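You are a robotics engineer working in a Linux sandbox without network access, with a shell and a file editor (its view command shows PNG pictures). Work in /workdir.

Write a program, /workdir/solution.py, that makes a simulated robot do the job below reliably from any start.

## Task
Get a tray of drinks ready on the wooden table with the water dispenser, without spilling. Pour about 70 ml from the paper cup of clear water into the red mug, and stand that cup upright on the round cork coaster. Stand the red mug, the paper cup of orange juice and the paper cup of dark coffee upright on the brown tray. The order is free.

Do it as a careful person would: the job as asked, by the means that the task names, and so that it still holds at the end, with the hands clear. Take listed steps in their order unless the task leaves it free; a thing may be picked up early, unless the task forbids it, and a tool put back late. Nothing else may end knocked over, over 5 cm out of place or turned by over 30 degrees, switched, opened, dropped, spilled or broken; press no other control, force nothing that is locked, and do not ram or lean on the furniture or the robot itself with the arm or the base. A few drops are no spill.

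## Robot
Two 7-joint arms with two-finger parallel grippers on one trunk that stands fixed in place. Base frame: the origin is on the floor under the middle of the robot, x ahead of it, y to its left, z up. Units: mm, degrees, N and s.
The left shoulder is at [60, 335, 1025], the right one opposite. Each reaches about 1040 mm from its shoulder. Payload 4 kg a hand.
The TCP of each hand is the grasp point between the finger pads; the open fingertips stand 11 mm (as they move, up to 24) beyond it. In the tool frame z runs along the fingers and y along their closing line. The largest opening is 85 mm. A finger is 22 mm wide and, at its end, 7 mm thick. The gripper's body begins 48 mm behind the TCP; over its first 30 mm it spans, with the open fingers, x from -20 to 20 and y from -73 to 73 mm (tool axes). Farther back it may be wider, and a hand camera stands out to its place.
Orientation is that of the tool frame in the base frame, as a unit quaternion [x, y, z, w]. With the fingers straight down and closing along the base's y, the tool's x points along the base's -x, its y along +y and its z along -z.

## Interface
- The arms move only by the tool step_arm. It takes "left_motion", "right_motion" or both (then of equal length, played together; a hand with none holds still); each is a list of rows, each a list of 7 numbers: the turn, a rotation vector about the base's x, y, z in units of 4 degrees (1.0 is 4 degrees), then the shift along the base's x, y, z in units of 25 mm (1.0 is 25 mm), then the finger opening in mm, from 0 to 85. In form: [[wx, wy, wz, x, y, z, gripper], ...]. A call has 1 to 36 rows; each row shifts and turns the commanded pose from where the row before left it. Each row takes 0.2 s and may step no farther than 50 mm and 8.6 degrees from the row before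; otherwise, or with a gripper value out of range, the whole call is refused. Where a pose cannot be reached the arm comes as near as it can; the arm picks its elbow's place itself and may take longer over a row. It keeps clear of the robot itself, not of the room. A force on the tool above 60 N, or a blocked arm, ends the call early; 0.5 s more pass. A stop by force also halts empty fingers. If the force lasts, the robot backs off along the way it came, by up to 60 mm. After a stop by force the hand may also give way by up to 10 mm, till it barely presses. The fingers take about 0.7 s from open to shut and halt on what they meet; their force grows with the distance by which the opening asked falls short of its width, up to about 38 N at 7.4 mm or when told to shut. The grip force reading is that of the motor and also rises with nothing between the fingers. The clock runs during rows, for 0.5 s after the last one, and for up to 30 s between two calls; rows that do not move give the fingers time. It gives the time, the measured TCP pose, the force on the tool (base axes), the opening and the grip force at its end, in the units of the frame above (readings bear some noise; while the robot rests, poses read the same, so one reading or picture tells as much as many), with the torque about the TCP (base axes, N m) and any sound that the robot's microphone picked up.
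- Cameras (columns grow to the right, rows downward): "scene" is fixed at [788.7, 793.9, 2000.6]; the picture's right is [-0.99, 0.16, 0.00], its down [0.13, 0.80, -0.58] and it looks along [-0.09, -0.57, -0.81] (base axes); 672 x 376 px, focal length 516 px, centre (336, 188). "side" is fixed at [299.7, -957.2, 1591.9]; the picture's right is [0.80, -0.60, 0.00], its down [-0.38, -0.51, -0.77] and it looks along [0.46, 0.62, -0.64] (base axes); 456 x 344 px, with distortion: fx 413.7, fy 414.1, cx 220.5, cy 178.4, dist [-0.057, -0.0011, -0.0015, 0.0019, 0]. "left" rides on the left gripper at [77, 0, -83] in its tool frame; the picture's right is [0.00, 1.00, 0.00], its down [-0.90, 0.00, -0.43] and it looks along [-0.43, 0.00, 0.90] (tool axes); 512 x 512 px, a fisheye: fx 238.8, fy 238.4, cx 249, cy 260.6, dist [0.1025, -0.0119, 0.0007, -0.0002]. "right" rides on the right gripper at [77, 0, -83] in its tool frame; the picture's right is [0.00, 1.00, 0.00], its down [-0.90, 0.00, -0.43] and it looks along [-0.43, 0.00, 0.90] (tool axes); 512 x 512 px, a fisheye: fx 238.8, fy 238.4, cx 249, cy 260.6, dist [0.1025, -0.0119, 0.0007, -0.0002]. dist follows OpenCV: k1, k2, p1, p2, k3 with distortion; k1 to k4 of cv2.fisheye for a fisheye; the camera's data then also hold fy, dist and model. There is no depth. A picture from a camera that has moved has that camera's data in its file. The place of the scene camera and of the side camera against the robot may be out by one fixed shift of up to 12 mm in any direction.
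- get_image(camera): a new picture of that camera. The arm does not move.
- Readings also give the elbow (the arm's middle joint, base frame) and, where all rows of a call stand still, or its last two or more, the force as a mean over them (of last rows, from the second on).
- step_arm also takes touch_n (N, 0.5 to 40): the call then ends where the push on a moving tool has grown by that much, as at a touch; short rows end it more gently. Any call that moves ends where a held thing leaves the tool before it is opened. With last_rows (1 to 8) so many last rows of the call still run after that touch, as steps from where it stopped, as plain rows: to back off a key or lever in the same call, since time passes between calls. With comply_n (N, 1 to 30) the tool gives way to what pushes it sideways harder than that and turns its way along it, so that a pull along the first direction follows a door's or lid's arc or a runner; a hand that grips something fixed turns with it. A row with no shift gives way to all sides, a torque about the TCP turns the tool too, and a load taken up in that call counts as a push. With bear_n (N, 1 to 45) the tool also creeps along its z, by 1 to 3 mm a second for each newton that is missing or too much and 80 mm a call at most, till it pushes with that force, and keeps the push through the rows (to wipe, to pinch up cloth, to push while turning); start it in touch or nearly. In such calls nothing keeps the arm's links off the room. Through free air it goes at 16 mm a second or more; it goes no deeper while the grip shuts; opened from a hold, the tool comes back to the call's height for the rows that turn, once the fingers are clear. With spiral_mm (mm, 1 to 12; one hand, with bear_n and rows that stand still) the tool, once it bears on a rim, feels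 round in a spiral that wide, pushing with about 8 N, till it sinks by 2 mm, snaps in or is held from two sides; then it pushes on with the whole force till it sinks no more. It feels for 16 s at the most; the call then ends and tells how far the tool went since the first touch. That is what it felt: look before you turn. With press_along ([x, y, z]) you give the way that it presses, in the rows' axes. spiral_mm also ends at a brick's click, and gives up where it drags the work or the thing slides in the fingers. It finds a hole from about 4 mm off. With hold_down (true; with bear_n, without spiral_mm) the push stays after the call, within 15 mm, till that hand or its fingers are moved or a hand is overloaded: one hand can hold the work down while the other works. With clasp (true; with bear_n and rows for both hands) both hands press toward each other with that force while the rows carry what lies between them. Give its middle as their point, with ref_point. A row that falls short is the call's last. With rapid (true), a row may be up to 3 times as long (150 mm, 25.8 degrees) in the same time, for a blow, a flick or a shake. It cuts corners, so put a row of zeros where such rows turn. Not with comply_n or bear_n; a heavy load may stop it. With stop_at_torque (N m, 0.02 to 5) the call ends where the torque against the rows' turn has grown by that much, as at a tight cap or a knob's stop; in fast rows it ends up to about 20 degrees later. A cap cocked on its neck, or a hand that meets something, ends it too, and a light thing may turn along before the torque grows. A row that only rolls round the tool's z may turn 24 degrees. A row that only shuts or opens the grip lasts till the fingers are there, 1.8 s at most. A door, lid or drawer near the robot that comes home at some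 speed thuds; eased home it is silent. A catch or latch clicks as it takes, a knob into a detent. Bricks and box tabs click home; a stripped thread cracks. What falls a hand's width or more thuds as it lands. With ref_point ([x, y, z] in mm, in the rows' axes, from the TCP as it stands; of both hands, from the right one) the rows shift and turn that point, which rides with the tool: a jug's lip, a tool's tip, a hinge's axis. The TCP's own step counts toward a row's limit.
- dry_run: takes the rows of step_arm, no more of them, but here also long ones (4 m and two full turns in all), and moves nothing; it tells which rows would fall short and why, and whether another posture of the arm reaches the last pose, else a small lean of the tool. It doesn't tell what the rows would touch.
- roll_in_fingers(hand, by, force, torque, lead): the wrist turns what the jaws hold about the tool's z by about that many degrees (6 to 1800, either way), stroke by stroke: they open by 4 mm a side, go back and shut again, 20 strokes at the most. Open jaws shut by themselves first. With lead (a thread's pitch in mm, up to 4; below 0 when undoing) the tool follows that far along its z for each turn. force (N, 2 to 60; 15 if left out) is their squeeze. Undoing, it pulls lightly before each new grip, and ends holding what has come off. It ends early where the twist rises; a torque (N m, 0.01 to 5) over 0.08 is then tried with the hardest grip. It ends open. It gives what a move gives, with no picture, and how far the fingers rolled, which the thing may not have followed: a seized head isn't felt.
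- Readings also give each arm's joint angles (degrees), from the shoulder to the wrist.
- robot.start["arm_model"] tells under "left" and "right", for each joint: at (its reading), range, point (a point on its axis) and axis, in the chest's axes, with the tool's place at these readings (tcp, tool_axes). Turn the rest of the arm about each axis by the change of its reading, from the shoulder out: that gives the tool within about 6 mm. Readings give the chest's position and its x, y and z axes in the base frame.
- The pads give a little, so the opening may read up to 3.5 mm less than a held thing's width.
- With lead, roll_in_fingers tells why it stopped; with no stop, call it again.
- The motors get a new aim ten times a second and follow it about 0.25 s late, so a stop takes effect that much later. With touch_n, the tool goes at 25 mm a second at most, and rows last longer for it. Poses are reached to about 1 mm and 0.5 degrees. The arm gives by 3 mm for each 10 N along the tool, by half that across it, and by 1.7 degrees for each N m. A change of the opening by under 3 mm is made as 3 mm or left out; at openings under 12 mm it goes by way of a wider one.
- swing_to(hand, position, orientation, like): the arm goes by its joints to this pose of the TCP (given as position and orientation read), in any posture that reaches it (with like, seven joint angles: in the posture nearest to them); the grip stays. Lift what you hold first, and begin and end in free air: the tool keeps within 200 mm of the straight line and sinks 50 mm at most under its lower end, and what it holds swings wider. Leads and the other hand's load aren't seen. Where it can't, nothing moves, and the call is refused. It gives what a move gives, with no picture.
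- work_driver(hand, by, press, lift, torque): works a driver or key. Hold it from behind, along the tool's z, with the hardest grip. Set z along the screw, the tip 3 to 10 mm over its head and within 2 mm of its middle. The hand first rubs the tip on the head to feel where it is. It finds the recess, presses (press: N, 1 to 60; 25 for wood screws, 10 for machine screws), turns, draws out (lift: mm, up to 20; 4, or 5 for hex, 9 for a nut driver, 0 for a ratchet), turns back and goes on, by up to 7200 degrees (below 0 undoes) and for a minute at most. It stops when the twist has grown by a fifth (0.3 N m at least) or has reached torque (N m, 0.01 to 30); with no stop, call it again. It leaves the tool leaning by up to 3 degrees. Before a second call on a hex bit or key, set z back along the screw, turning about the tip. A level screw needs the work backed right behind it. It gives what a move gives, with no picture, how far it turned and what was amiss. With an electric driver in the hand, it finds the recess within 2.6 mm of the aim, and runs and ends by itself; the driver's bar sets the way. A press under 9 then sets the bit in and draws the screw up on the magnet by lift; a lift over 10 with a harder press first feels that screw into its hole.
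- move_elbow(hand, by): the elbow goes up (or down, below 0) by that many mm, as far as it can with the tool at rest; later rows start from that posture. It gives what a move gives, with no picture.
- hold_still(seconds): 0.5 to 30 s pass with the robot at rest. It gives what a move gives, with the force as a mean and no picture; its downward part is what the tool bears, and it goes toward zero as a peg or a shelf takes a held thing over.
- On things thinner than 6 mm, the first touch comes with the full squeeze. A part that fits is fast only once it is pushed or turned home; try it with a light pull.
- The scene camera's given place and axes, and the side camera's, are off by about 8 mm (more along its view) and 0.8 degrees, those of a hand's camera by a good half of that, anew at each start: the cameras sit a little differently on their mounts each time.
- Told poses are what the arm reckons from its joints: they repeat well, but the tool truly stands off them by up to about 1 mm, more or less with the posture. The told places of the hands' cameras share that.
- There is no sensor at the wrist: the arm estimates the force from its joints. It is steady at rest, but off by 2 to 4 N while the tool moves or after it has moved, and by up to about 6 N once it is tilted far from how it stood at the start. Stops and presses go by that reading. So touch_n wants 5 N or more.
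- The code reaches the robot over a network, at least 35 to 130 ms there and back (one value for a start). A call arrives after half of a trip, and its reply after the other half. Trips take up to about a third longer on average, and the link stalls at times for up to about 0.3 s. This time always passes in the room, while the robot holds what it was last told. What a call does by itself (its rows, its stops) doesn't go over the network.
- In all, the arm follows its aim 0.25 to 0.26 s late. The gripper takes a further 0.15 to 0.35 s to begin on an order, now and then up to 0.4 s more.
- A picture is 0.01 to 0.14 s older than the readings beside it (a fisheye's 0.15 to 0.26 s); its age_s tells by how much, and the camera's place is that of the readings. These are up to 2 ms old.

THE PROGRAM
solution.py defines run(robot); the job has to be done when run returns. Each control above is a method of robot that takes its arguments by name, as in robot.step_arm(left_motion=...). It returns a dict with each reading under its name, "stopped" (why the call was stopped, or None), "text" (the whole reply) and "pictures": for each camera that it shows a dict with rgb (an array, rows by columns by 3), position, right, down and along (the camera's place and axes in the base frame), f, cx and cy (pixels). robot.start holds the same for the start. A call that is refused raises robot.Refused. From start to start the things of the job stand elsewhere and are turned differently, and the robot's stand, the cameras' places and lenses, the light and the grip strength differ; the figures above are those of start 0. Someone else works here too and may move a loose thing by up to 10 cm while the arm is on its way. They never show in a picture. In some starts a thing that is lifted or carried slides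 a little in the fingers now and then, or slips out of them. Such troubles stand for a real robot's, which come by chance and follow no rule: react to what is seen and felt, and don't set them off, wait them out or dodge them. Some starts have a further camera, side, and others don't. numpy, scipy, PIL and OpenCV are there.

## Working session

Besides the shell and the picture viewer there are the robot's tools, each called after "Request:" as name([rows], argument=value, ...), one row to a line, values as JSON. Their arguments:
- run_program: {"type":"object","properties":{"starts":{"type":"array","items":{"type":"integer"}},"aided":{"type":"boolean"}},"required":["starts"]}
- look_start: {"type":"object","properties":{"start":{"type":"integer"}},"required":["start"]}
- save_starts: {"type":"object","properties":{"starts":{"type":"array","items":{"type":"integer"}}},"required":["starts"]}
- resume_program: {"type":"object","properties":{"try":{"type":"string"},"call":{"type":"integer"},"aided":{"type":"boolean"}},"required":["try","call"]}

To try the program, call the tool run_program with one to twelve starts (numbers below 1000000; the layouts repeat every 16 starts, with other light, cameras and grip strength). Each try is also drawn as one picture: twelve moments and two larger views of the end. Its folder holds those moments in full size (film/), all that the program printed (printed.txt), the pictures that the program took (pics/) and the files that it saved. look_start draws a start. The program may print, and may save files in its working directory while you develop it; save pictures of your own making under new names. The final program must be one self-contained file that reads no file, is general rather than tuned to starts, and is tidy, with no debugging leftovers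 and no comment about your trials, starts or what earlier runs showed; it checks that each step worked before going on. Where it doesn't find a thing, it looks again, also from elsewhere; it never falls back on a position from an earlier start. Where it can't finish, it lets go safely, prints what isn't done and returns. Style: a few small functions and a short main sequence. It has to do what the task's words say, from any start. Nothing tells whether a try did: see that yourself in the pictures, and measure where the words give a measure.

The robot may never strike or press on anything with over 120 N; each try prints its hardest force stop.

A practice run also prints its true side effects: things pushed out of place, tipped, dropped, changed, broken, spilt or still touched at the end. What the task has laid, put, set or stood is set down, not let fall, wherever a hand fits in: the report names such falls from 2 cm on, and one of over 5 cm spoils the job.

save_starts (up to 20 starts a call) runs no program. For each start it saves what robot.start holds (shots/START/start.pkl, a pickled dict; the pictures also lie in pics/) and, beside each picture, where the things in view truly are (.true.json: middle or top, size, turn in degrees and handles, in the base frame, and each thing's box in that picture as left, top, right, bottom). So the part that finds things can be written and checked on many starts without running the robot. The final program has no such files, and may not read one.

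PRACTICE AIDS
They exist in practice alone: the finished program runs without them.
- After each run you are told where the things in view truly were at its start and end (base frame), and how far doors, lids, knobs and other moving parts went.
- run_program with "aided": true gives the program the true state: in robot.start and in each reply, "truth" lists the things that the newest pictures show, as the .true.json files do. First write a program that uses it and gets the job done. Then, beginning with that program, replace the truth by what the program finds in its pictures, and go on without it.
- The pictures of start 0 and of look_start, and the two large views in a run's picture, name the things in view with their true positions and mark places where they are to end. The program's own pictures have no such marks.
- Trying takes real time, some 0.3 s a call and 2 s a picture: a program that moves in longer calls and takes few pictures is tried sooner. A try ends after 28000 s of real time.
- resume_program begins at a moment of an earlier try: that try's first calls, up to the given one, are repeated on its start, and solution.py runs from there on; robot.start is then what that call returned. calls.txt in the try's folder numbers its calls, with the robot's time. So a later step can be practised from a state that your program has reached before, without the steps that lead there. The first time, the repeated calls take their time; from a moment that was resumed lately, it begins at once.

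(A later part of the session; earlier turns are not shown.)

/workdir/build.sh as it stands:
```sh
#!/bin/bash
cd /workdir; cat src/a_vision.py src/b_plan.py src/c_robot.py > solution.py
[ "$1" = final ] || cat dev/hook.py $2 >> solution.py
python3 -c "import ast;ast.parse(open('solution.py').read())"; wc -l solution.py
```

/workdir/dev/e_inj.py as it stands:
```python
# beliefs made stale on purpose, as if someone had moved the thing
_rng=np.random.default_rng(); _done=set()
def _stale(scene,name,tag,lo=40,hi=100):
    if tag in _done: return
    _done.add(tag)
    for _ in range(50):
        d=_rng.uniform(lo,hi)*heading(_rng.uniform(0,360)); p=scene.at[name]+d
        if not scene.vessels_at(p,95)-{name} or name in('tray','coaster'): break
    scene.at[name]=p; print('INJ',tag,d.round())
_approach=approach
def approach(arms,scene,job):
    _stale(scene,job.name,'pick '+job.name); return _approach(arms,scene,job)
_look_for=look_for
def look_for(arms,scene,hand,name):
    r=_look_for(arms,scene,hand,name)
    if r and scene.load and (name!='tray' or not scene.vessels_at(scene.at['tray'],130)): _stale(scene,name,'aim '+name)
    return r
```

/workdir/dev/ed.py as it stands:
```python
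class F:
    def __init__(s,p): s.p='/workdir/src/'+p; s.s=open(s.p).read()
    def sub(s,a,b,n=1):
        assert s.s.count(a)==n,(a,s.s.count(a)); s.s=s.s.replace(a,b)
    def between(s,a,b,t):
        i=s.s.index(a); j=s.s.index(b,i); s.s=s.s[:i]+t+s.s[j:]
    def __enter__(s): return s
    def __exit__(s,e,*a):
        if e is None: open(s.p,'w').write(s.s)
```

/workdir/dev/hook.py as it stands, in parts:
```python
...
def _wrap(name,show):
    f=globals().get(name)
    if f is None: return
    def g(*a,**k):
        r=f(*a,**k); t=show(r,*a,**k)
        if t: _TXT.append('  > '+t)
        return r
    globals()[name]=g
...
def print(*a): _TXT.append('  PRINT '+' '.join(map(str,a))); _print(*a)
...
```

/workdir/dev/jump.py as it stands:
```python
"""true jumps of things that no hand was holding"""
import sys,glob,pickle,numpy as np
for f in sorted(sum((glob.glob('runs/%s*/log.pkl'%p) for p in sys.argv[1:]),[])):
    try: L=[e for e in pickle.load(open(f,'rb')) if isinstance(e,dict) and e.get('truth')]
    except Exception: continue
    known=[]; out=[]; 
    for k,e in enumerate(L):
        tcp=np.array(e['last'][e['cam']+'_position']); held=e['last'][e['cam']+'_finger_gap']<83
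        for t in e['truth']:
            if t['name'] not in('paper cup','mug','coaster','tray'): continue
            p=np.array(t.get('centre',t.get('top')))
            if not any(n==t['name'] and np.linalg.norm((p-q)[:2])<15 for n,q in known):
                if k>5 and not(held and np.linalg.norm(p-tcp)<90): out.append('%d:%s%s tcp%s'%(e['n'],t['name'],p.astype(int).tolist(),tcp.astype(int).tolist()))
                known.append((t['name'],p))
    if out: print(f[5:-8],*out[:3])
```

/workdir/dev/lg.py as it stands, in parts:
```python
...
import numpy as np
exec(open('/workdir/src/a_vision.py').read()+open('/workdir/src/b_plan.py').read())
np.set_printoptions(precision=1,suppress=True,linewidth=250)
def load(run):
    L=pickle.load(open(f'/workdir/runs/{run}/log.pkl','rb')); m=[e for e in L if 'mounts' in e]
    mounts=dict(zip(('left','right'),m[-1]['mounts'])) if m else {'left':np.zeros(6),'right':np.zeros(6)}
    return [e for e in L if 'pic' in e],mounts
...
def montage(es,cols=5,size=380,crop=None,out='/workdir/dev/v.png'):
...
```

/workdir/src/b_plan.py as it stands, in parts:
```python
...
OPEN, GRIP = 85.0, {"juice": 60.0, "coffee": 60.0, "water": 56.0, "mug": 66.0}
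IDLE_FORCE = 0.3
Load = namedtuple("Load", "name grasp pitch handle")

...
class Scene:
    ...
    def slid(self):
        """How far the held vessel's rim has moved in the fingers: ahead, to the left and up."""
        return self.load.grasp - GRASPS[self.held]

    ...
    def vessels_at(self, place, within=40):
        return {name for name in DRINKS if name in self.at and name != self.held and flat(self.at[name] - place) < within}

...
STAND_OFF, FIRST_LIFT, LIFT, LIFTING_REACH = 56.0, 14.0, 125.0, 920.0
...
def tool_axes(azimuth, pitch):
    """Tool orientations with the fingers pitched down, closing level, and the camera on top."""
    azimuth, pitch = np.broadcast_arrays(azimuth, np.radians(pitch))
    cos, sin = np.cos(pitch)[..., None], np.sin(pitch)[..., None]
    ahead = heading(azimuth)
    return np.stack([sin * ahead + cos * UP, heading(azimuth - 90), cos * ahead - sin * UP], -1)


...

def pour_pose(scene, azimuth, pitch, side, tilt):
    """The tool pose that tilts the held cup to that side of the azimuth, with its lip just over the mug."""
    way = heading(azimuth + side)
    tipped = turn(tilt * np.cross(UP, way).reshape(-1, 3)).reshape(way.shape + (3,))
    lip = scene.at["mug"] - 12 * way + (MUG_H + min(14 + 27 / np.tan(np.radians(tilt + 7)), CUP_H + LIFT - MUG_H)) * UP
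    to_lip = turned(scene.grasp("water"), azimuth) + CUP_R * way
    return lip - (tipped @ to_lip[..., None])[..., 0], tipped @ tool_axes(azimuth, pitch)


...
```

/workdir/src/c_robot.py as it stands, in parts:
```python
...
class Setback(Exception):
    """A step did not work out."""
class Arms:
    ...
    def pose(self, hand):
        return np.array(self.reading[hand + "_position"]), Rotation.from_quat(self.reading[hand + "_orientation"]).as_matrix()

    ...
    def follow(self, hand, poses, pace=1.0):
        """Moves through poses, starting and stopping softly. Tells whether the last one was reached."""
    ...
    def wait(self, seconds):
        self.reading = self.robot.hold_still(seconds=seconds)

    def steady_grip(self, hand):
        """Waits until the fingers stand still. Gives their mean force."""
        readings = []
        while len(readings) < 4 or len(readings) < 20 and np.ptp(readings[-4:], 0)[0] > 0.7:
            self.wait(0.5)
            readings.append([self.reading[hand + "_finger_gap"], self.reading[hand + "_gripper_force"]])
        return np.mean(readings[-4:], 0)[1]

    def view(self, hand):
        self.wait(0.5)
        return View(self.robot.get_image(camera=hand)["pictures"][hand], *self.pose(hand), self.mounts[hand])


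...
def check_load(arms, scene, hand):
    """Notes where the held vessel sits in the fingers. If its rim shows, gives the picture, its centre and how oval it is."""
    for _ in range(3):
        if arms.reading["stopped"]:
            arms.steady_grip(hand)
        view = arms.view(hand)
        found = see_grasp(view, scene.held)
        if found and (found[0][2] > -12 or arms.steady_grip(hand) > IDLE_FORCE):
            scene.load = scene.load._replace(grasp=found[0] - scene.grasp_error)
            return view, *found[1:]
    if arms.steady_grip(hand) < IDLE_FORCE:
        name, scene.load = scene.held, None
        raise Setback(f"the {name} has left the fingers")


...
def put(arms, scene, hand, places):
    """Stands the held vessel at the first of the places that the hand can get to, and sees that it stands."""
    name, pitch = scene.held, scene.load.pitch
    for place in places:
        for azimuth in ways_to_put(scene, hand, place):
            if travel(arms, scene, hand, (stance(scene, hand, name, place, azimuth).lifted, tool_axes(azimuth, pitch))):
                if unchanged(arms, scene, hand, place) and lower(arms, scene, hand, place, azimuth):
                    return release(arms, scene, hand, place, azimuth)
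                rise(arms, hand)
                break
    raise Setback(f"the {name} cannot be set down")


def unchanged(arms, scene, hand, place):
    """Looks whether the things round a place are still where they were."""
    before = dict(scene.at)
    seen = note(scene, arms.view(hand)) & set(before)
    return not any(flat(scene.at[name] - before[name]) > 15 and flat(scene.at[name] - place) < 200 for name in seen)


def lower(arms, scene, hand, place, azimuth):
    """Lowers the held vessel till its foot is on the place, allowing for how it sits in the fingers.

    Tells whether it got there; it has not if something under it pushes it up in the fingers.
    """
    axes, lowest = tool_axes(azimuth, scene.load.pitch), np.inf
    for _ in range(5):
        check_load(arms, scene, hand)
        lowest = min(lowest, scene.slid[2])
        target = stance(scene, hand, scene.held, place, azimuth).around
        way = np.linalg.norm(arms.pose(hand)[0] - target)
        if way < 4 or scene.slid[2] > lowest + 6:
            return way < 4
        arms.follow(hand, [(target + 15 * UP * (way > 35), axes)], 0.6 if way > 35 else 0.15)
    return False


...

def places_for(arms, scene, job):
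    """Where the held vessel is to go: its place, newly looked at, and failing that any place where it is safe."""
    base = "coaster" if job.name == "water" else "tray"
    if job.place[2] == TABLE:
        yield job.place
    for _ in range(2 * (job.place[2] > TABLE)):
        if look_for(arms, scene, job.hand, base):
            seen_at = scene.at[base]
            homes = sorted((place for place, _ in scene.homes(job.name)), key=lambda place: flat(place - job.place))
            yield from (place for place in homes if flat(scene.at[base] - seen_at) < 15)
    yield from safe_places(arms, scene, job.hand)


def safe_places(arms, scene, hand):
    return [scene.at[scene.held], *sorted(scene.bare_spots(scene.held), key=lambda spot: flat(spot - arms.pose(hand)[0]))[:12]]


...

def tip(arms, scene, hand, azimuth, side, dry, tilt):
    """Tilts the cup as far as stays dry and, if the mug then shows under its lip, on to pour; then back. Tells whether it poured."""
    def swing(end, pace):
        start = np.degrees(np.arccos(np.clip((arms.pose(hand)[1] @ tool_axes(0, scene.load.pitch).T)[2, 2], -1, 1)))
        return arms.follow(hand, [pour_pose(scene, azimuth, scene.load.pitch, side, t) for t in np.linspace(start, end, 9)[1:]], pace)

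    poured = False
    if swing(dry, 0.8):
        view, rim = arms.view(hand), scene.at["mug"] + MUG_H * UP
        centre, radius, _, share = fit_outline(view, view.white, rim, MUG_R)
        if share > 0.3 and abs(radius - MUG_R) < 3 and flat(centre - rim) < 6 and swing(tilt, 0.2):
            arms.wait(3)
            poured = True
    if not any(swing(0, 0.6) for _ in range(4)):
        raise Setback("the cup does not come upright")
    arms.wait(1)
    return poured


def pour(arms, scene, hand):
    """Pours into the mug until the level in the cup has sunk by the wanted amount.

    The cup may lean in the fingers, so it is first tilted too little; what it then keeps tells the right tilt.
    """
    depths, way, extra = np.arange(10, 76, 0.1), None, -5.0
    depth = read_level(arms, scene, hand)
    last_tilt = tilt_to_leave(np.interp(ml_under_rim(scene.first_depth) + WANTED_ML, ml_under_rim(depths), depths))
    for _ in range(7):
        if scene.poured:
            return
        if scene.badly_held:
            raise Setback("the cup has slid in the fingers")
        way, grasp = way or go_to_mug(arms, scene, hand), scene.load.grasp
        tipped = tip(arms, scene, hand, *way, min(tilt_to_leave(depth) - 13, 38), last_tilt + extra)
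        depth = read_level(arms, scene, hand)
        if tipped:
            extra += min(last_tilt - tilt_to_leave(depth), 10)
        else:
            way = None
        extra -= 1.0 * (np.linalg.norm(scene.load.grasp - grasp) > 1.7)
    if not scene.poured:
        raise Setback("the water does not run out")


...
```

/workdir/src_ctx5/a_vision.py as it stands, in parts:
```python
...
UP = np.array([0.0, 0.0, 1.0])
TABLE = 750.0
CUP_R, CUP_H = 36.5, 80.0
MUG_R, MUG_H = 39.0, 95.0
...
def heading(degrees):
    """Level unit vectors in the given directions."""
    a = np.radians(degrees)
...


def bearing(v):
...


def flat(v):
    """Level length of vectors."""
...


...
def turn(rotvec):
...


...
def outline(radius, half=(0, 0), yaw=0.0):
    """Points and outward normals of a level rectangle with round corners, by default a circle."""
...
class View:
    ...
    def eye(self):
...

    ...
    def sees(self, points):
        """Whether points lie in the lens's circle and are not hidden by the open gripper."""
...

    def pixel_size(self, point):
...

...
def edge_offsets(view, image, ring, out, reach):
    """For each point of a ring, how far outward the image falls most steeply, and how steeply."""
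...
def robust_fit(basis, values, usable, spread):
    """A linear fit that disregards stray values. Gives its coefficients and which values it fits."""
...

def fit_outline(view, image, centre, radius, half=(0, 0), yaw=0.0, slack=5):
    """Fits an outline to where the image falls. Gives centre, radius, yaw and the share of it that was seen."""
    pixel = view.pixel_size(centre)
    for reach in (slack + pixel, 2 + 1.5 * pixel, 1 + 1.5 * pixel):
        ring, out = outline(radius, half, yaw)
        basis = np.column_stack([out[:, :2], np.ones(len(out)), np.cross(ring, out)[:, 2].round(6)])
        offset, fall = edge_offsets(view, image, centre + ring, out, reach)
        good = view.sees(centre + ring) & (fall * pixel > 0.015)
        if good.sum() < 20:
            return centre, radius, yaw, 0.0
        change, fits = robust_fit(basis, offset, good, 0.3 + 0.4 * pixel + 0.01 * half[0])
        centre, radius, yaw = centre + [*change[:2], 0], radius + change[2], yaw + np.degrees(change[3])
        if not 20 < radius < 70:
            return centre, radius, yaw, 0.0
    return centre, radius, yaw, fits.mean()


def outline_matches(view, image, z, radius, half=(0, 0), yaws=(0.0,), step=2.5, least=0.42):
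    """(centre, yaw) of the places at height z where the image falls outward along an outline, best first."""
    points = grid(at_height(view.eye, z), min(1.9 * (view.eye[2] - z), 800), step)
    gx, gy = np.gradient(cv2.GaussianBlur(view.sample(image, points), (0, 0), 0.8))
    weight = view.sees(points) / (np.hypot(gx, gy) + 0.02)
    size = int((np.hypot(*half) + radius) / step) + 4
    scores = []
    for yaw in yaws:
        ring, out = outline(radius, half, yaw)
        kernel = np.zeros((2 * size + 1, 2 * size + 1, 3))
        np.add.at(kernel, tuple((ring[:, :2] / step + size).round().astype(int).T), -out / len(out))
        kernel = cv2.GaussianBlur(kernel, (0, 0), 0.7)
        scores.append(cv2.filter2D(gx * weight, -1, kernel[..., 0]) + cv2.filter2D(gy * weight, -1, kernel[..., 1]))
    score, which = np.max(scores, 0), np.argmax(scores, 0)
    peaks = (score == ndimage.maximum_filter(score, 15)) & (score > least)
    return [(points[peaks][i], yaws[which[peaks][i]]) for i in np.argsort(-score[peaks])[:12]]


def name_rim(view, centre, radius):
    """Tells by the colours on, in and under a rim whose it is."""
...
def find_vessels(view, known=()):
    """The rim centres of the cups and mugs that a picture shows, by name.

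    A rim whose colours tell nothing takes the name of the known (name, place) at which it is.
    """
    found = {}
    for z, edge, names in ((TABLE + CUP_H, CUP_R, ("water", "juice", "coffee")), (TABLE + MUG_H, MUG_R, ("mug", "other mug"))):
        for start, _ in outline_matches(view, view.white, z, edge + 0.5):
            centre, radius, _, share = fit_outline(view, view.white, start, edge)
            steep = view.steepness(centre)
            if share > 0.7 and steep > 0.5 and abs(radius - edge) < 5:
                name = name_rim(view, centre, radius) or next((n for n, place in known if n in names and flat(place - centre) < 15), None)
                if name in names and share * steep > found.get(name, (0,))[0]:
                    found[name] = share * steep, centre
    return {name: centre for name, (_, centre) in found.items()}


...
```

View /workdir/dev/v.png

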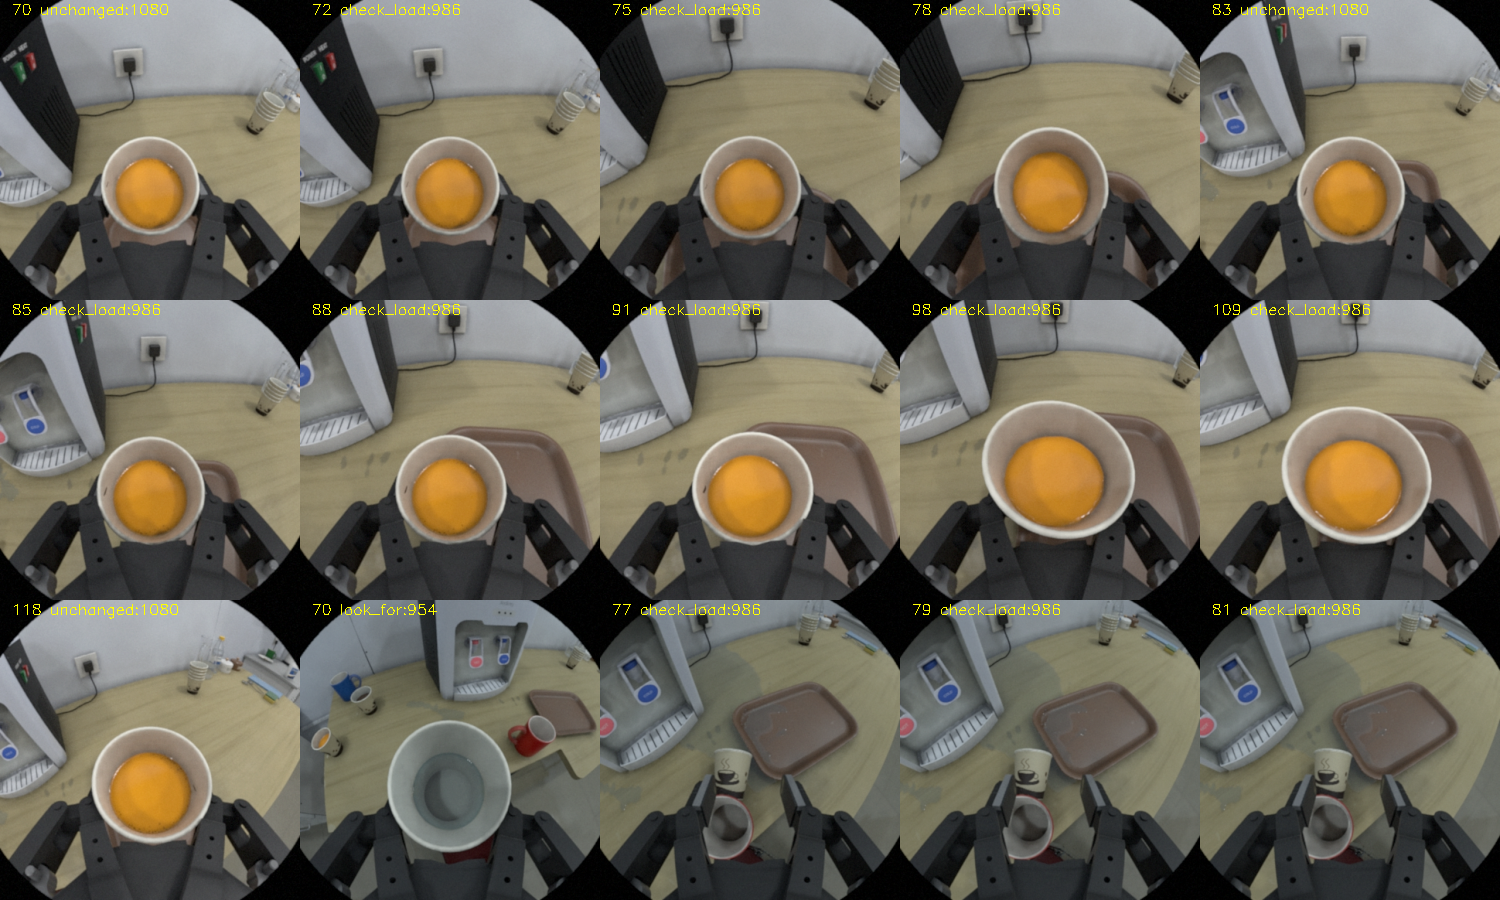

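```bash
cd /workdir && cat > /tmp/e1.py <<'EOF'
import sys; sys.path.insert(0,'/workdir/dev')
from ed import F
with F('b_plan.py') as f:
    f.sub('IDLE_FORCE = 0.3\n','')
    f.between('def pour_pose(','    to_lip =','''def pour_pose(scene, azimuth, pitch, side, tilt, high=False):
    """The tool pose that tilts the held cup to that side of the azimuth, with its lip just over the mug, or high over it."""
    way = heading(azimuth + side)
    tipped = turn(tilt * np.cross(UP, way).reshape(-1, 3)).reshape(way.shape + (3,))
    height = min(MUG_H + 14 + 27 / np.tan(np.radians(tilt + 7)) + 100 * high, CUP_H + LIFT)
    lip = scene.at["mug"] - 12 * way + height * UP
''')
with F('c_robot.py') as f:
    f.sub('arms.steady_grip(hand) > IDLE_FORCE','arms.steady_grip(hand) > 0.8')
    f.sub('arms.steady_grip(hand) < IDLE_FORCE','arms.steady_grip(hand) < 0.3')
    f.sub('unchanged(arms, scene, hand, place) and ','')
    f.between('def unchanged(','def lower(','')
    f.sub('''        if way < 4 or scene.slid[2] > lowest + 6:
            return way < 4
''','''        if way < 4 or scene.slid[2] > lowest + 3.5:
            return way < 8
''')
    f.sub('it has not if something under it pushes it up in the fingers.','it has not if something higher pushes it up in the fingers.')
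    f.between('def places_for(','def safe_places(','''def places_for(arms, scene, job):
    """Where the held vessel is to go: its place, newly looked at for each try, and failing that any safe place."""
    if job.place[2] == TABLE:
        yield job.place
    else:
        for rank in (0, 0, 1):
            if look_for(arms, scene, job.hand, "coaster" if job.name == "water" else "tray"):
                homes = sorted((place for place, _ in scene.homes(job.name)), key=lambda place: flat(place - job.place))
                yield from homes[rank:rank + 1]
    yield from safe_places(arms, scene, job.hand)


''')
    f.between('def tip(','def pour(','''def mug_under_lip(view, scene):
    rim = scene.at["mug"] + MUG_H * UP
    centre, radius, _, share = fit_outline(view, view.white, rim, MUG_R)
    return share > 0.3 and abs(radius - MUG_R) < 3 and flat(centre - rim) < 6


def tip(arms, scene, hand, azimuth, side, dry, tilt):
    """Tilts the cup as far as stays dry; if the mug shows under it, comes down and pours; then back. Tells whether it poured."""
    def swing(end, pace, high=False):
        start = np.degrees(np.arccos(np.clip((arms.pose(hand)[1] @ tool_axes(0, scene.load.pitch).T)[2, 2], -1, 1)))
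        tilts = np.linspace(start, end, 9)[1:]
        return arms.follow(hand, [pour_pose(scene, azimuth, scene.load.pitch, side, t, high) for t in tilts], pace)

    aimed = swing(dry, 0.8, True) and mug_under_lip(arms.view(hand), scene)
    poured = aimed and swing(dry, 0.8) and swing(tilt, 0.2)
    if poured:
        arms.wait(3)
    if not any(swing(0, 0.6, not aimed) for _ in range(4)):
        raise Setback("the cup does not come upright")
    arms.wait(1)
    return poured


''')
EOF
python3 /tmp/e1.py && cat >> dev/hook.py <<'EOF'
def _mul(r,view,scene):
    rim=scene.at["mug"]+MUG_H*UP; c,rad,_,sh=fit_outline(view,view.white,rim,MUG_R); return 'UNDERLIP %s %s r%.1f sh%.2f'%(r,(c-rim).round(1),rad,sh)
_wrap('mug_under_lip',_mul)
EOF
./build.sh dev dev/e_inj.py; python3 dev/cl.py 031_start306 | grep -a "aim mug" | cut -c1-400;  python3 dev/cl.py 031_start306 228 275 | head -c 1800
```

```text
1344 solution.py
210 JOB right water p50 az50 [ 401.9 -259.7 756. ] c54 | 237 LEVEL 30.3 poured 0.0 | 241 PRINT INJ aim mug [ 38. -54. 0.] | 241 PRINT Setback: the cup cannot be brought to the mug | 
228 t333.4 carry[438,-405,808] g55.6/2.3 | h 55.6/2.1 | inhand water [ 8.5 -0.3 35.6] 0.90 | 231 t337.1 carry[437,-405,919] g55.6/1.4 | h 55.6/2.3 | inhand water [ 8.7 -0.2 35.3] 0.90 | h 55.6/1.8 | inhand water [ 8.7 -0.2 35.4] 0.90 | depth 30.26 | h 55.6/1.8 | inhand water [ 8.6 -0.2 35.4] 0.90 | depth 30.3 | LEVEL 30.3 poured 0.0 | 239 t347.3 travel[464,-304,990] g55.6/2.2 | h 55.6/1.5 | note mug[ 446.2 -588.9 750. ] other mug[ 751.8 -150.5 750. ] tray[ 299.2 -931.5 754. ] handle 156 | PRINT INJ aim mug [ 38. -54. 0.] | PRINT Setback: the cup cannot be brought to the mug | 243 t352.4 travel[439,-393,919] g55.6/2.1 | h 55.6/1.8 | note mug[ 446.6 -590. 750. ] handle 160 | 247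 t358.9 travel[493,-355,918] g55.6/1.9 | h 55.6/2.4 | note other mug[ 751.8 -150.5 750. ] handle 160 | h 55.6/2.0 | inhand water [ 9.3 -0.2 35.2] 0.90 | 252 t363.9 lower[494,-355,810] g55.6/2.0 | h 55.6/2.4 | inhand water [ 8.7 -0.6 35.2] 0.90 | 255 t366.8 lower[494,-355,794] g55.6/2.2 | h 55.6/1.9 | inhand water [ 8.7 -0.3 35.4] 0.90 | 258 t369.5 grip[493,-354,794] g85.2/0.1 | 259 t371.5 release[451,-392,865] g85.2/0.1 | note coaster[ 402.2 -259.3 756. ] water[ 500.3 -348.9 750. ] handle 160 | 262 t374.6 release[451,-391,919] g85.2/0.0 | note coaster[ 402.1 -259.3 756. ] water[ 500.3 -348.9 750. ] handle 160 | 265 t376.7 grip[451,-391,919] g85.2/0.1 | 267 t379.1 travel[450,-506,990] g85.2/0.0 | note coaster[ 402.1 -259.3 756. ] water[ 500.3 -348.9 750. ] handle 160 | 271 t385.0 travel[252,-862,1096] g85.2/0.1 | 272 t393.6 swing[252,-862,1096] g85.2/0.0 | JOB right water p50 az40 [ 402.1 -259.3 756. ] c50 | 274 t399.1 approach[452,-390,918] g85.2/0.0
```

Request:
run_program(starts=[307,301,312], aided=true)

```text
start 307: the program ran to its end; ended at 852 s after 528 calls; force stops 0; side effects: none; picture: runs/032_start307/film.png
truly, at the start (base frame, mm): paper cup middle [795.0, 164.0, 790.0], turned -27.0 degrees; mug middle [663.0, -146.0, 797.0], turned 61.0 degrees; coaster top [668.0, 163.0, 756.0], turned -155.0 degrees; tray top [717.0, -424.0, 754.0], turned 78.0 degrees; paper cup middle [846.0, 395.0, 790.0], turned 29.0 degrees; paper cup middle [965.0, 259.0, 790.0], turned -6.0 degrees
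truly, at the end (base frame, mm): paper cup middle [646.0, 104.0, 794.0], turned -25.0 degrees; mug middle [683.0, -500.0, 801.0], turned -9.0 degrees; coaster top [668.0, 163.0, 756.0], turned -155.0 degrees; tray top [717.0, -424.0, 754.0], turned 78.0 degrees; paper cup middle [752.0, -431.0, 794.0], turned 50.0 degrees; paper cup middle [707.0, -328.0, 794.0], turned -15.0 degrees
truly, parts that move: dispenser power switch turns from -12 (shut) to 12 (open) degrees: -12 at the start, -12 to -12 on the way, -12 at the end; cold tap lever turns from 0 (shut) to 13 (open) degrees: -0 at the start, -0 to -0 on the way, -0 at the end; dispenser heat switch turns from -12 (shut) to 12 (open) degrees: -12 at the start, -12 to -12 on the way, -12 at the end; hot tap lever turns from 0 (shut) to 13 (open) degrees: -0 at the start, -0 to -0 on the way, -0 at the end
INJ pick water [46. 23.  0.]
Setback: the water is not where it was
INJ aim mug [56. 22.  0.]
INJ aim coaster [-20. -54.   0.]
Setback: the water is not where it was
Setback: the water is not where it was
Setback: the water is not where it was
Setback: the water is not where it was
Setback: the water is not where it was
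Setback: the water is not where it was
Setback: the water is not where it was
INJ pick coffee [71.  7.  0.]
Setback: the coffee is not where it was
INJ pick juice [-34.  43.   0.]
Setback: the juice is not where it was
INJ aim tray [-64.  23.   0.]
Setback: the juice does not come along
INJ pick mug [-27. -57.   0.]
Setback: the mug is not where it was
Poured 71 ml of 70 ml.
Not done: the water does not stand ready on the coaster.

start 301: the program ran to its end; ended at 1370 s after 883 calls; force stops 0; side effects: none; picture: runs/032_start301/film.png
truly, at the start (base frame, mm): paper cup middle [879.0, 20.0, 790.0], turned 8.0 degrees; mug middle [659.0, -54.0, 797.0], turned -39.0 degrees; coaster top [692.0, 130.0, 756.0], turned 28.0 degrees; tray top [679.0, -521.0, 754.0], turned -12.0 degrees; paper cup middle [847.0, 157.0, 790.0], turned 158.0 degrees; paper cup middle [955.0, 201.0, 790.0], turned -125.0 degrees; coaster middle [692.0, 130.0, 753.0], turned 28.0 degrees
truly, at the end (base frame, mm): paper cup middle [689.0, 72.0, 795.0], turned -32.0 degrees; mug middle [604.0, -553.0, 801.0], turned -50.0 degrees; coaster top [692.0, 130.0, 756.0], turned 28.0 degrees; tray top [679.0, -521.0, 754.0], turned -12.0 degrees; paper cup middle [749.0, -572.0, 794.0], turned 108.0 degrees; paper cup middle [688.0, -486.0, 794.0], turned 175.0 degrees
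truly, parts that move: cold tap lever turns from 0 (shut) to 13 (open) degrees: -0 at the start, -0 to -0 on the way, -0 at the end; dispenser power switch turns from -12 (shut) to 12 (open) degrees: -12 at the start, -12 to -12 on the way, -12 at the end; hot tap lever turns from 0 (shut) to 13 (open) degrees: -0 at the start, -0 to -0 on the way, -0 at the end; dispenser heat switch turns from -12 (shut) to 12 (open) degrees: -12 at the start, -12 to -12 on the way, -12 at the end
INJ pick juice [ 72. -45.   0.]
Setback: the juice is not where it was
INJ aim tray [-61.  51.   0.]
INJ pick coffee [-54.  15.   0.]
Setback: the coffee is not where it was
INJ pick water [ 16. -54.   0.]
Setback: the water is not where it was
INJ aim mug [ 50. -39.   0.]
INJ aim coaster [ -1. -48.   0.]
Setback: the water does not show where it was put
Setback: the water is not where it was
Setback: the water is not where it was
Setback: the water is not where it was
Setback: the water is not where it was
Setback: the water is not where it was
Setback: the water is not where it was
INJ pick mug [-42. -24.   0.]
Setback: the mug is not where it was
Poured 71 ml of 70 ml.
Not done: the water does not stand ready on the coaster.

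start 312: the program ran to its end; ended at 856 s after 558 calls; force stops 0; side effects: cup tipped; spilled 45 ml or g; cup was dropped, not set down; something was spilt; picture: runs/032_start312/film.png
truly, at the start (base frame, mm): paper cup middle [795.0, 82.0, 790.0], turned 153.0 degrees; mug middle [661.0, -110.0, 797.0], turned 173.0 degrees; coaster top [596.0, 15.0, 756.0], turned -88.0 degrees; tray top [611.0, -493.0, 754.0], turned 46.0 degrees; paper cup middle [649.0, 294.0, 790.0], turned 20.0 degrees; paper cup middle [907.0, 143.0, 790.0], turned 49.0 degrees
truly, at the end (base frame, mm): paper cup middle [712.0, 268.0, 29.0], turned -2.0 degrees; mug middle [563.0, -585.0, 801.0], turned -156.0 degrees; coaster top [596.0, 15.0, 756.0], turned -88.0 degrees; tray top [611.0, -493.0, 754.0], turned 46.0 degrees; paper cup middle [586.0, -468.0, 794.0], turned -61.0 degrees; paper cup middle [692.0, -459.0, 794.0], turned -80.0 degrees
truly, parts that move: cold tap lever turns from 0 (shut) to 13 (open) degrees: -0 at the start, -0 to -0 on the way, -0 at the end; dispenser power switch turns from -12 (shut) to 12 (open) degrees: -12 at the start, -12 to -12 on the way, -12 at the end; dispenser heat switch turns from -12 (shut) to 12 (open) degrees: -12 at the start, -12 to -12 on the way, -12 at the end; hot tap lever turns from 0 (shut) to 13 (open) degrees: -0 at the start, -0 to -0 on the way, -0 at the end; chair seat turns from 0 (shut) to 100 (open) degrees: -0 at the start, -0 to -0 on the way, -0 at the end
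INJ pick juice [-25.  35.   0.]
Setback: the juice is not where it was
INJ aim tray [-21. -70.   0.]
INJ pick water [-65.  44.   0.]
Setback: the water is not where it was
INJ aim mug [ 10. -47.   0.]
INJ aim coaster [-88. -16.   0.]
Setback: the water does not show where it was put
INJ pick coffee [ 72. -56.   0.]
Setback: the coffee is not where it was
INJ pick mug [ 45. -49.   0.]
Setback: the mug is not where it was
Poured 67 ml of 70 ml.
Not done: the water does not stand ready on the coaster.
```

```bash
cd /workdir && grep -ah UNDERLIP runs/032*/log.txt | cut -c5-70 | tr '\n' ';'; echo; python3 dev/cl.py 032_start307 | cut -c1-130 | head -9; python3 dev/cl.py 032_start307 128 185 | sed 's/ handle [0-9]*//g; s/ coffee\[[^]]*\]//g; s/ juice\[[^]]*\]//g; s/ mug\[[^]]*\]//g' | head -c 2600; echo; python3 dev/cl.py 032_start301 | cut -c1-130 | sed -n '7,12p'
```

```text
UNDERLIP False [ 1.3 -4.3  0. ] r40.2 sh0.26;UNDERLIP True [-1.3 -2.5  0. ] r39.8 sh0.54;UNDERLIP True [-0.5 -1.6  0. ] r38.8 sh0.61;UNDERLIP False [ 0.4 -2.4  0. ] r36.1 sh0.25;UNDERLIP True [-0.6  1.3  0. ] r38.8 sh0.75;UNDERLIP True [-0.6  1.1  0. ] r38.8 sh0.76;UNDERLIP False [0. 0. 0.] r39.0 sh0.00;UNDERLIP True [ 0.2 -0.3  0. ] r38.8 sh0.64;UNDERLIP True [ 0.2 -0.5  0. ] r38.7 sh0.82;

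24 JOB right water p40 az30 [668.3 163.5 756. ] c12 | 24 PRINT INJ pick water [46. 23. 0.] | 28 PRINT Setback: the water is not wh
38 JOB right water p40 az40 [667.9 163.4 756. ] c12 | 66 LEVEL 34.0 poured 0.0 | 70 PRINT INJ aim mug [56. 22. 0.] | 77 TIP False 
137 JOB right water p40 az40 [668.9 163.3 756. ] c0 | 144 PRINT Setback: the water is not where it was | 
155 JOB left water p40 az-20 [668.9 163.3 756. ] c0 | 158 PRINT Setback: the water is not where it was | 
167 JOB left water p40 az-30 [667.6 162.9 756. ] c0 | 170 PRINT Setback: the water is not where it was | 
179 JOB right water p40 az50 [667.7 163.2 756. ] c1 | 186 PRINT Setback: the water is not where it was | 
197 JOB left water p40 az-10 [669.1 162.8 756. ] c1 | 203 PRINT Setback: the water is not where it was | 
213 JOB right water p40 az20 [667.6 162.4 756. ] c1 | 220 PRINT Setback: the water is not where it was | 
note coaster[668.9 163.3 756. ] | 130 t234.3 release[598,68,926] g85.2/0.1 | note coaster[668.9 163.3 756. ] water[645.4 98.7 750. ] | 134 t240.6 travel[659,-486,1007] g85.2/0.0 | 135 t245.2 travel[251,-860,1095] g85.2/0.1 | 136 t246.8 swing[252,-861,1095] g85.2/0.1 | JOB right water p40 az40 [668.9 163.3 756. ] c0 | 138 t251.6 approach[653,-491,1004] g85.2/0.0 | 139 t256.2 approach[596,57,919] g85.2/0.0 | note coaster[668.9 163.3 756. ] water[645.4 98.8 750. ] | 142 t259.5 approach[596,58,865] g85.2/0.1 | note | PRINT Setback: the water is not where it was | 145 t261.8 grip[596,58,866] g85.2/0.0 | 146 t263.6 shift_to[596,58,935] g85.2/0.1 | 148 t265.5 travel[568,34,990] g85.2/0.0 | note coaster[668.9 163.3 756. ] water[645.4 98.8 750. ] | 152 t271.6 travel[633,-494,1042] g85.2/0.1 | 153 t276.0 travel[251,-862,1096] g85.2/0.2 | 154 t277.0 swing[252,-861,1095] g85.2/0.1 | JOB left water p40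 az-20 [668.9 163.3 756. ] c0 | 156 t284.1 approach[586,120,919] g85.2/0.0 | note coaster[667.6 162.9 756. ] | PRINT Setback: the water is not where it was | 159 t286.4 grip[586,120,919] g85.2/0.1 | 161 t288.6 travel[546,116,990] g85.2/0.1 | note coaster[667.6 162.9 756. ] tray[ 717.4 -422.8 754. ] water[645.4 98.8 | 165 t297.2 travel[252,861,1095] g85.2/0.0 | 166 t300.5 swing[252,861,1095] g85.2/0.1 | JOB left water p40 az-30 [667.6 162.9 756. ] c0 | 168 t307.5 approach[589,130,918] g85.2/0.0 | note coaster[667.7 163.2 756. ] | PRINT Setback: the water is not where it was | 171 t309.8 grip[589,131,919] g85.2/0.1 | 173 t312.0 travel[547,116,990] g85.2/0.0 | note coaster[667.7 163.2 756. ] tray[ 717.4 -422.8 754. ] water[645.4 98.8 | 177 t320.5 travel[251,862,1095] g85.2/0.0 | 178 t324.5 swing[252,862,1095] g85.2/0.2 | JOB right water p40 az50 [667.7 163.2 756. ] c1 | 180 t329.3 approach[656,-496,1004] g85.2/0.2 | 181 t333.9 approach[604,51,918] g85.2/0.1 | note coaster[669.1 162.8 756. ] water[645.4 98.9 750. ] | 184 t337.2 approach[604,49,865] g85.2/0.1

207 JOB left water p40 az-20 [688.7 132.9 756. ] c12 | 207 PRINT INJ pick water [ 16. -54. 0.] | 211 PRINT Setback: the water is n
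221 JOB right water p40 az20 [688.7 132.9 756. ] c12 | 249 LEVEL 28.1 poured 0.0 | 253 PRINT INJ aim mug [ 50. -39. 0.] | 260 TIP 
371 JOB left water p40 az-30 [690.4 130.8 756. ] c0 | 374 PRINT Setback: the water is not where it was | 
430 JOB left water p30 az-20 [690.4 130.8 756. ] c1 | 433 PRINT Setback: the water is not where it was | 
485 JOB left water p40 az-40 [690.4 130.8 756. ] c2 | 488 PRINT Setback: the water is not where it was | 
544 JOB left water p30 az-30 [690.4 130.8 756. ] c2 | 547 PRINT Setback: the water is not where it was | 
```

```bash
cd /workdir && cat > /tmp/t.py <<'EOF'
import sys; sys.path[:0]=['dev']
from lg import *
es=[]
for run,ns in (('032_start307',(129,132,141,144,158,186)),('032_start301',(293,296,299,302,374,433))):
    E,m=load(run)
    for e in E:
        if e['n'] not in ns: continue
        v=view(e,m); es.append(e)
        c=[t for t in e['truth'] if t['name']=='paper cup' and t['tilt']>2]
        if not c: continue
        t=c[0]; out=[]
        for start,_ in outline_matches(v,v.white,TABLE+CUP_H,CUP_R+.5,least=.2):
            if flat(start-t['centre'])<25:
                cc,rad,_,sh=fit_outline(v,v.white,start,CUP_R); out.append('%s r%.1f sh%.2f %s'%(cc.round(0),rad,sh,name_rim(v,cc,rad)))
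        n=len([1 for start,_ in outline_matches(v,v.white,TABLE+CUP_H,CUP_R+.5) if flat(start-t['centre'])<25])
        print(run[-3:],e['n'],t['centre'],t['tilt'],'eye',v.eye.round(0),n,out)
montage(es[:10],cols=5,size=300)
EOF
python3 /tmp/t.py
```

```text
307 129 [646.0, 104.0, 794.0] 11 eye [590.  62. 977.] 1 ['[646. 100. 830.] r38.2 sh0.67 water']
307 132 [646.0, 104.0, 794.0] 11 eye [ 590.   62. 1031.] 1 ['[645.  99. 830.] r38.0 sh0.89 water']
307 141 [646.0, 104.0, 794.0] 11 eye [ 588.   50. 1025.] 1 ['[645.  99. 830.] r38.3 sh0.83 water']
307 144 [646.0, 104.0, 794.0] 11 eye [589.  52. 972.] 0 ['[648. 101. 830.] r37.3 sh0.61 water']
307 158 [646.0, 104.0, 794.0] 11 eye [ 569.  123. 1031.] 1 ['[645.  97. 830.] r36.6 sh0.67 water']
307 186 [646.0, 104.0, 794.0] 11 eye [598.  42. 972.] 0 ['[646. 100. 830.] r38.7 sh0.54 water']
301 374 [689.0, 72.0, 795.0] 15 eye [ 621.  123. 1039.] 1 ['[690.  65. 830.] r35.5 sh0.42 water']
301 433 [689.0, 72.0, 795.0] 15 eye [ 597.  117. 1036.] 1 ['[690.  65. 830.] r35.3 sh0.39 water']
```

View /workdir/dev/v.png

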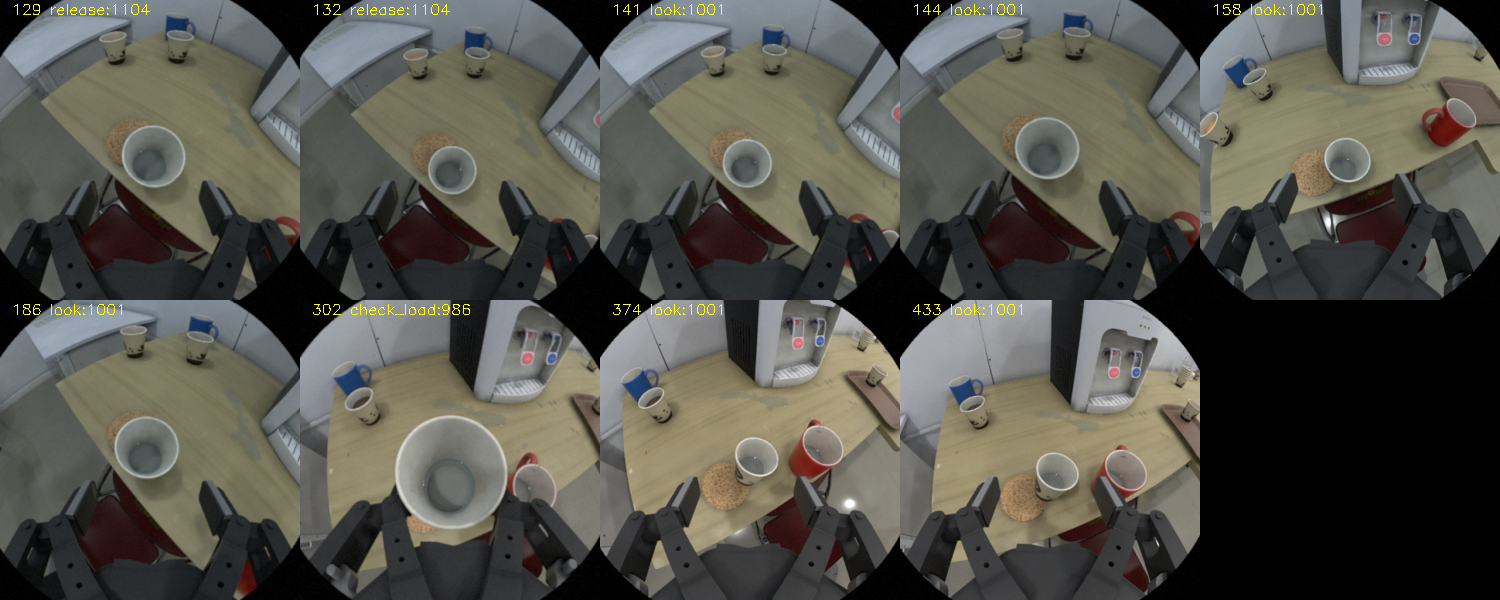

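```bash
cd /workdir && cp src/a_vision.py /tmp/a_old.py && cat > /tmp/e1.py <<'EOF'
import sys; sys.path.insert(0,'/workdir/dev')
from ed import F
with F('a_vision.py') as f:
    f.between('def fit_outline(','def outline_matches(','''def fit_outline(view, image, centre, radius, half=(0, 0), yaw=0.0, slack=5, oval=False):
    """Fits an outline to where the image falls. Gives centre, radius, yaw and the share of it that was seen."""
    pixel, squash = view.pixel_size(centre), np.zeros(2)
    for reach in (slack + pixel, 2 + 1.5 * pixel, 1 + 1.5 * pixel):
        ring, out = outline(radius, half, yaw)
        bulges = oval * heading(2 * bearing(out))[:, :2]
        basis = np.column_stack([out[:, :2], np.ones(len(out)), np.cross(ring, out)[:, 2].round(6), bulges])
        ring = centre + ring + out * (bulges @ squash)[:, None]
        offset, fall = edge_offsets(view, image, ring, out, reach)
        good = view.sees(ring) & (fall * pixel > 0.015)
        if good.sum() < 20:
            return centre, radius, yaw, 0.0
        change, fits = robust_fit(basis, offset, good, 0.3 + 0.4 * pixel + 0.01 * half[0])
        centre, radius, yaw, squash = centre + [*change[:2], 0], radius + change[2], yaw + np.degrees(change[3]), squash + change[4:]
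        if not 20 < radius < 70 or flat(squash) > 5:
            return centre, radius, yaw, 0.0
    return centre, radius, yaw, fits.mean()


''')
    f.sub('''        for start, _ in outline_matches(view, view.white, z, edge + 0.5):
            centre, radius, _, share = fit_outline(view, view.white, start, edge)
''','''        for start, _ in outline_matches(view, view.white, z, edge + 0.5, least=0.3):
            centre, radius, _, share = fit_outline(view, view.white, start, edge)
            if share <= 0.7 and view.pixel_size(start) < 1.5:
                centre, radius, _, share = fit_outline(view, view.white, start, edge, oval=True)
                share -= 0.1
''')
    f.sub('''    A rim whose colours tell nothing takes''','''    The rim of one that leans or is dented shows oval. A rim whose colours tell nothing takes''')
EOF
python3 /tmp/e1.py; cat > dev/au.py <<'EOF'
"""old vs new find_vessels against truth on note pictures"""
import sys,time; sys.path[:0]=['dev']
from lg import *
old={}; exec(open('/tmp/a_old.py').read(),old)
st=dict(old=0,new=0,oldbad=0,newbad=0); tt=0; n=0
for d in sorted(sum((glob.glob('runs/%s*/log.pkl'%p) for p in sys.argv[1:]),[])):
    run=d.split('/')[1]; E,m=load(run); ids={}
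    for e in E:
        if not any(s.split(':')[0] in('look','look_for','release','overviews') for s in e['stack'][:2]): continue
        v=view(e,m); t=time.time(); new=find_vessels(v); tt+=time.time()-t; n+=1; o=old['find_vessels'](v)
        T=[(t['name'],np.array(t['centre'])-(19*heading(t['yaw']) if t['name']=='mug' else 0)) for t in e['truth'] if t['name'] in('paper cup','mug') and 'centre' in t]
        def err(k,p): return min([flat(p-q) for nm,q in T if ('mug' in k)==(nm=='mug')]+[999])
        for tag,r in (('old',o),('new',new)):
            for k,p in r.items():
                if k=='other mug': continue
                st[tag]+=1; st[tag+'bad']+=err(k,p)>15
        for k,p in new.items():
            if k not in o or flat(p-o[k])>4:
                held=e['last'][e['cam']+'_finger_gap']<83 and flat(p-v.tcp)<80
                if err(k,p)>10 and k!='other mug' or k in o: print(run,e['n'],k,p.round(0),'err %.0f'%err(k,p),'held'*int(held),o.get(k))
print(st,n,tt/n)
EOF
timeout 560 python3 dev/au.py 032_start307 032_start301 030 | tail -30
```

```text
{'old': 814, 'new': 863, 'oldbad': np.int64(0), 'newbad': np.int64(0)} 436 0.13376259092890888
```

```bash
cd /workdir && python3 - <<'EOF'
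s=open('dev/au.py').read()
s=s.replace("""        for k,p in new.items():
            if k not in o""","""        for k,p in o.items(): ids.setdefault(k,[]).append(p)
        for k,p in new.items():
            if k not in o and k!='other mug': extra.append((k,p,e['n']))
            if k not in o""").replace("ids={}","ids={}; extra=[]").replace("print(st,n","    for k,p,i in extra:\n        if min([flat(p-q) for q in ids.get(k,[])]+[999])>15: print('  ODD',run,i,k,p.round(0))\nprint(st,n")
open('dev/au.py','w').write(s)
EOF
(timeout 570 python3 dev/au.py 029 028 > /tmp/o1.txt &  timeout 570 python3 dev/au.py 026 030 031 > /tmp/o2.txt; wait); tail -15 /tmp/o1.txt /tmp/o2.txt 2>/dev/null || (tail -n 15 /tmp/o1.txt; tail -n 15 /tmp/o2.txt)
```

```text
{'old': 773, 'new': 792, 'oldbad': np.int64(1), 'newbad': np.int64(1)} 410 0.14529593223478737
{'old': 1190, 'new': 1203, 'oldbad': np.int64(1), 'newbad': np.int64(1)} 661 0.13772676643914064
```

```bash
cd /workdir && cat > dev/e_inj2.py <<'EOF'
_rng=np.random.default_rng(); _done=set()
_look_for=look_for
def look_for(arms,scene,hand,name):
    r=_look_for(arms,scene,hand,name)
    if r and scene.load and name=='coaster' and name not in _done:
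        _done.add(name)
        for _ in range(50):
            d=_rng.uniform(35,70)*heading(_rng.uniform(-90,90)); p=scene.at[name]+d
            if not scene.vessels_at(p,130): break
        scene.at[name]=p; print('INJ',name,d.round())
    return r
EOF
./build.sh dev dev/e_inj2.py
```

```text
1343 solution.py
```

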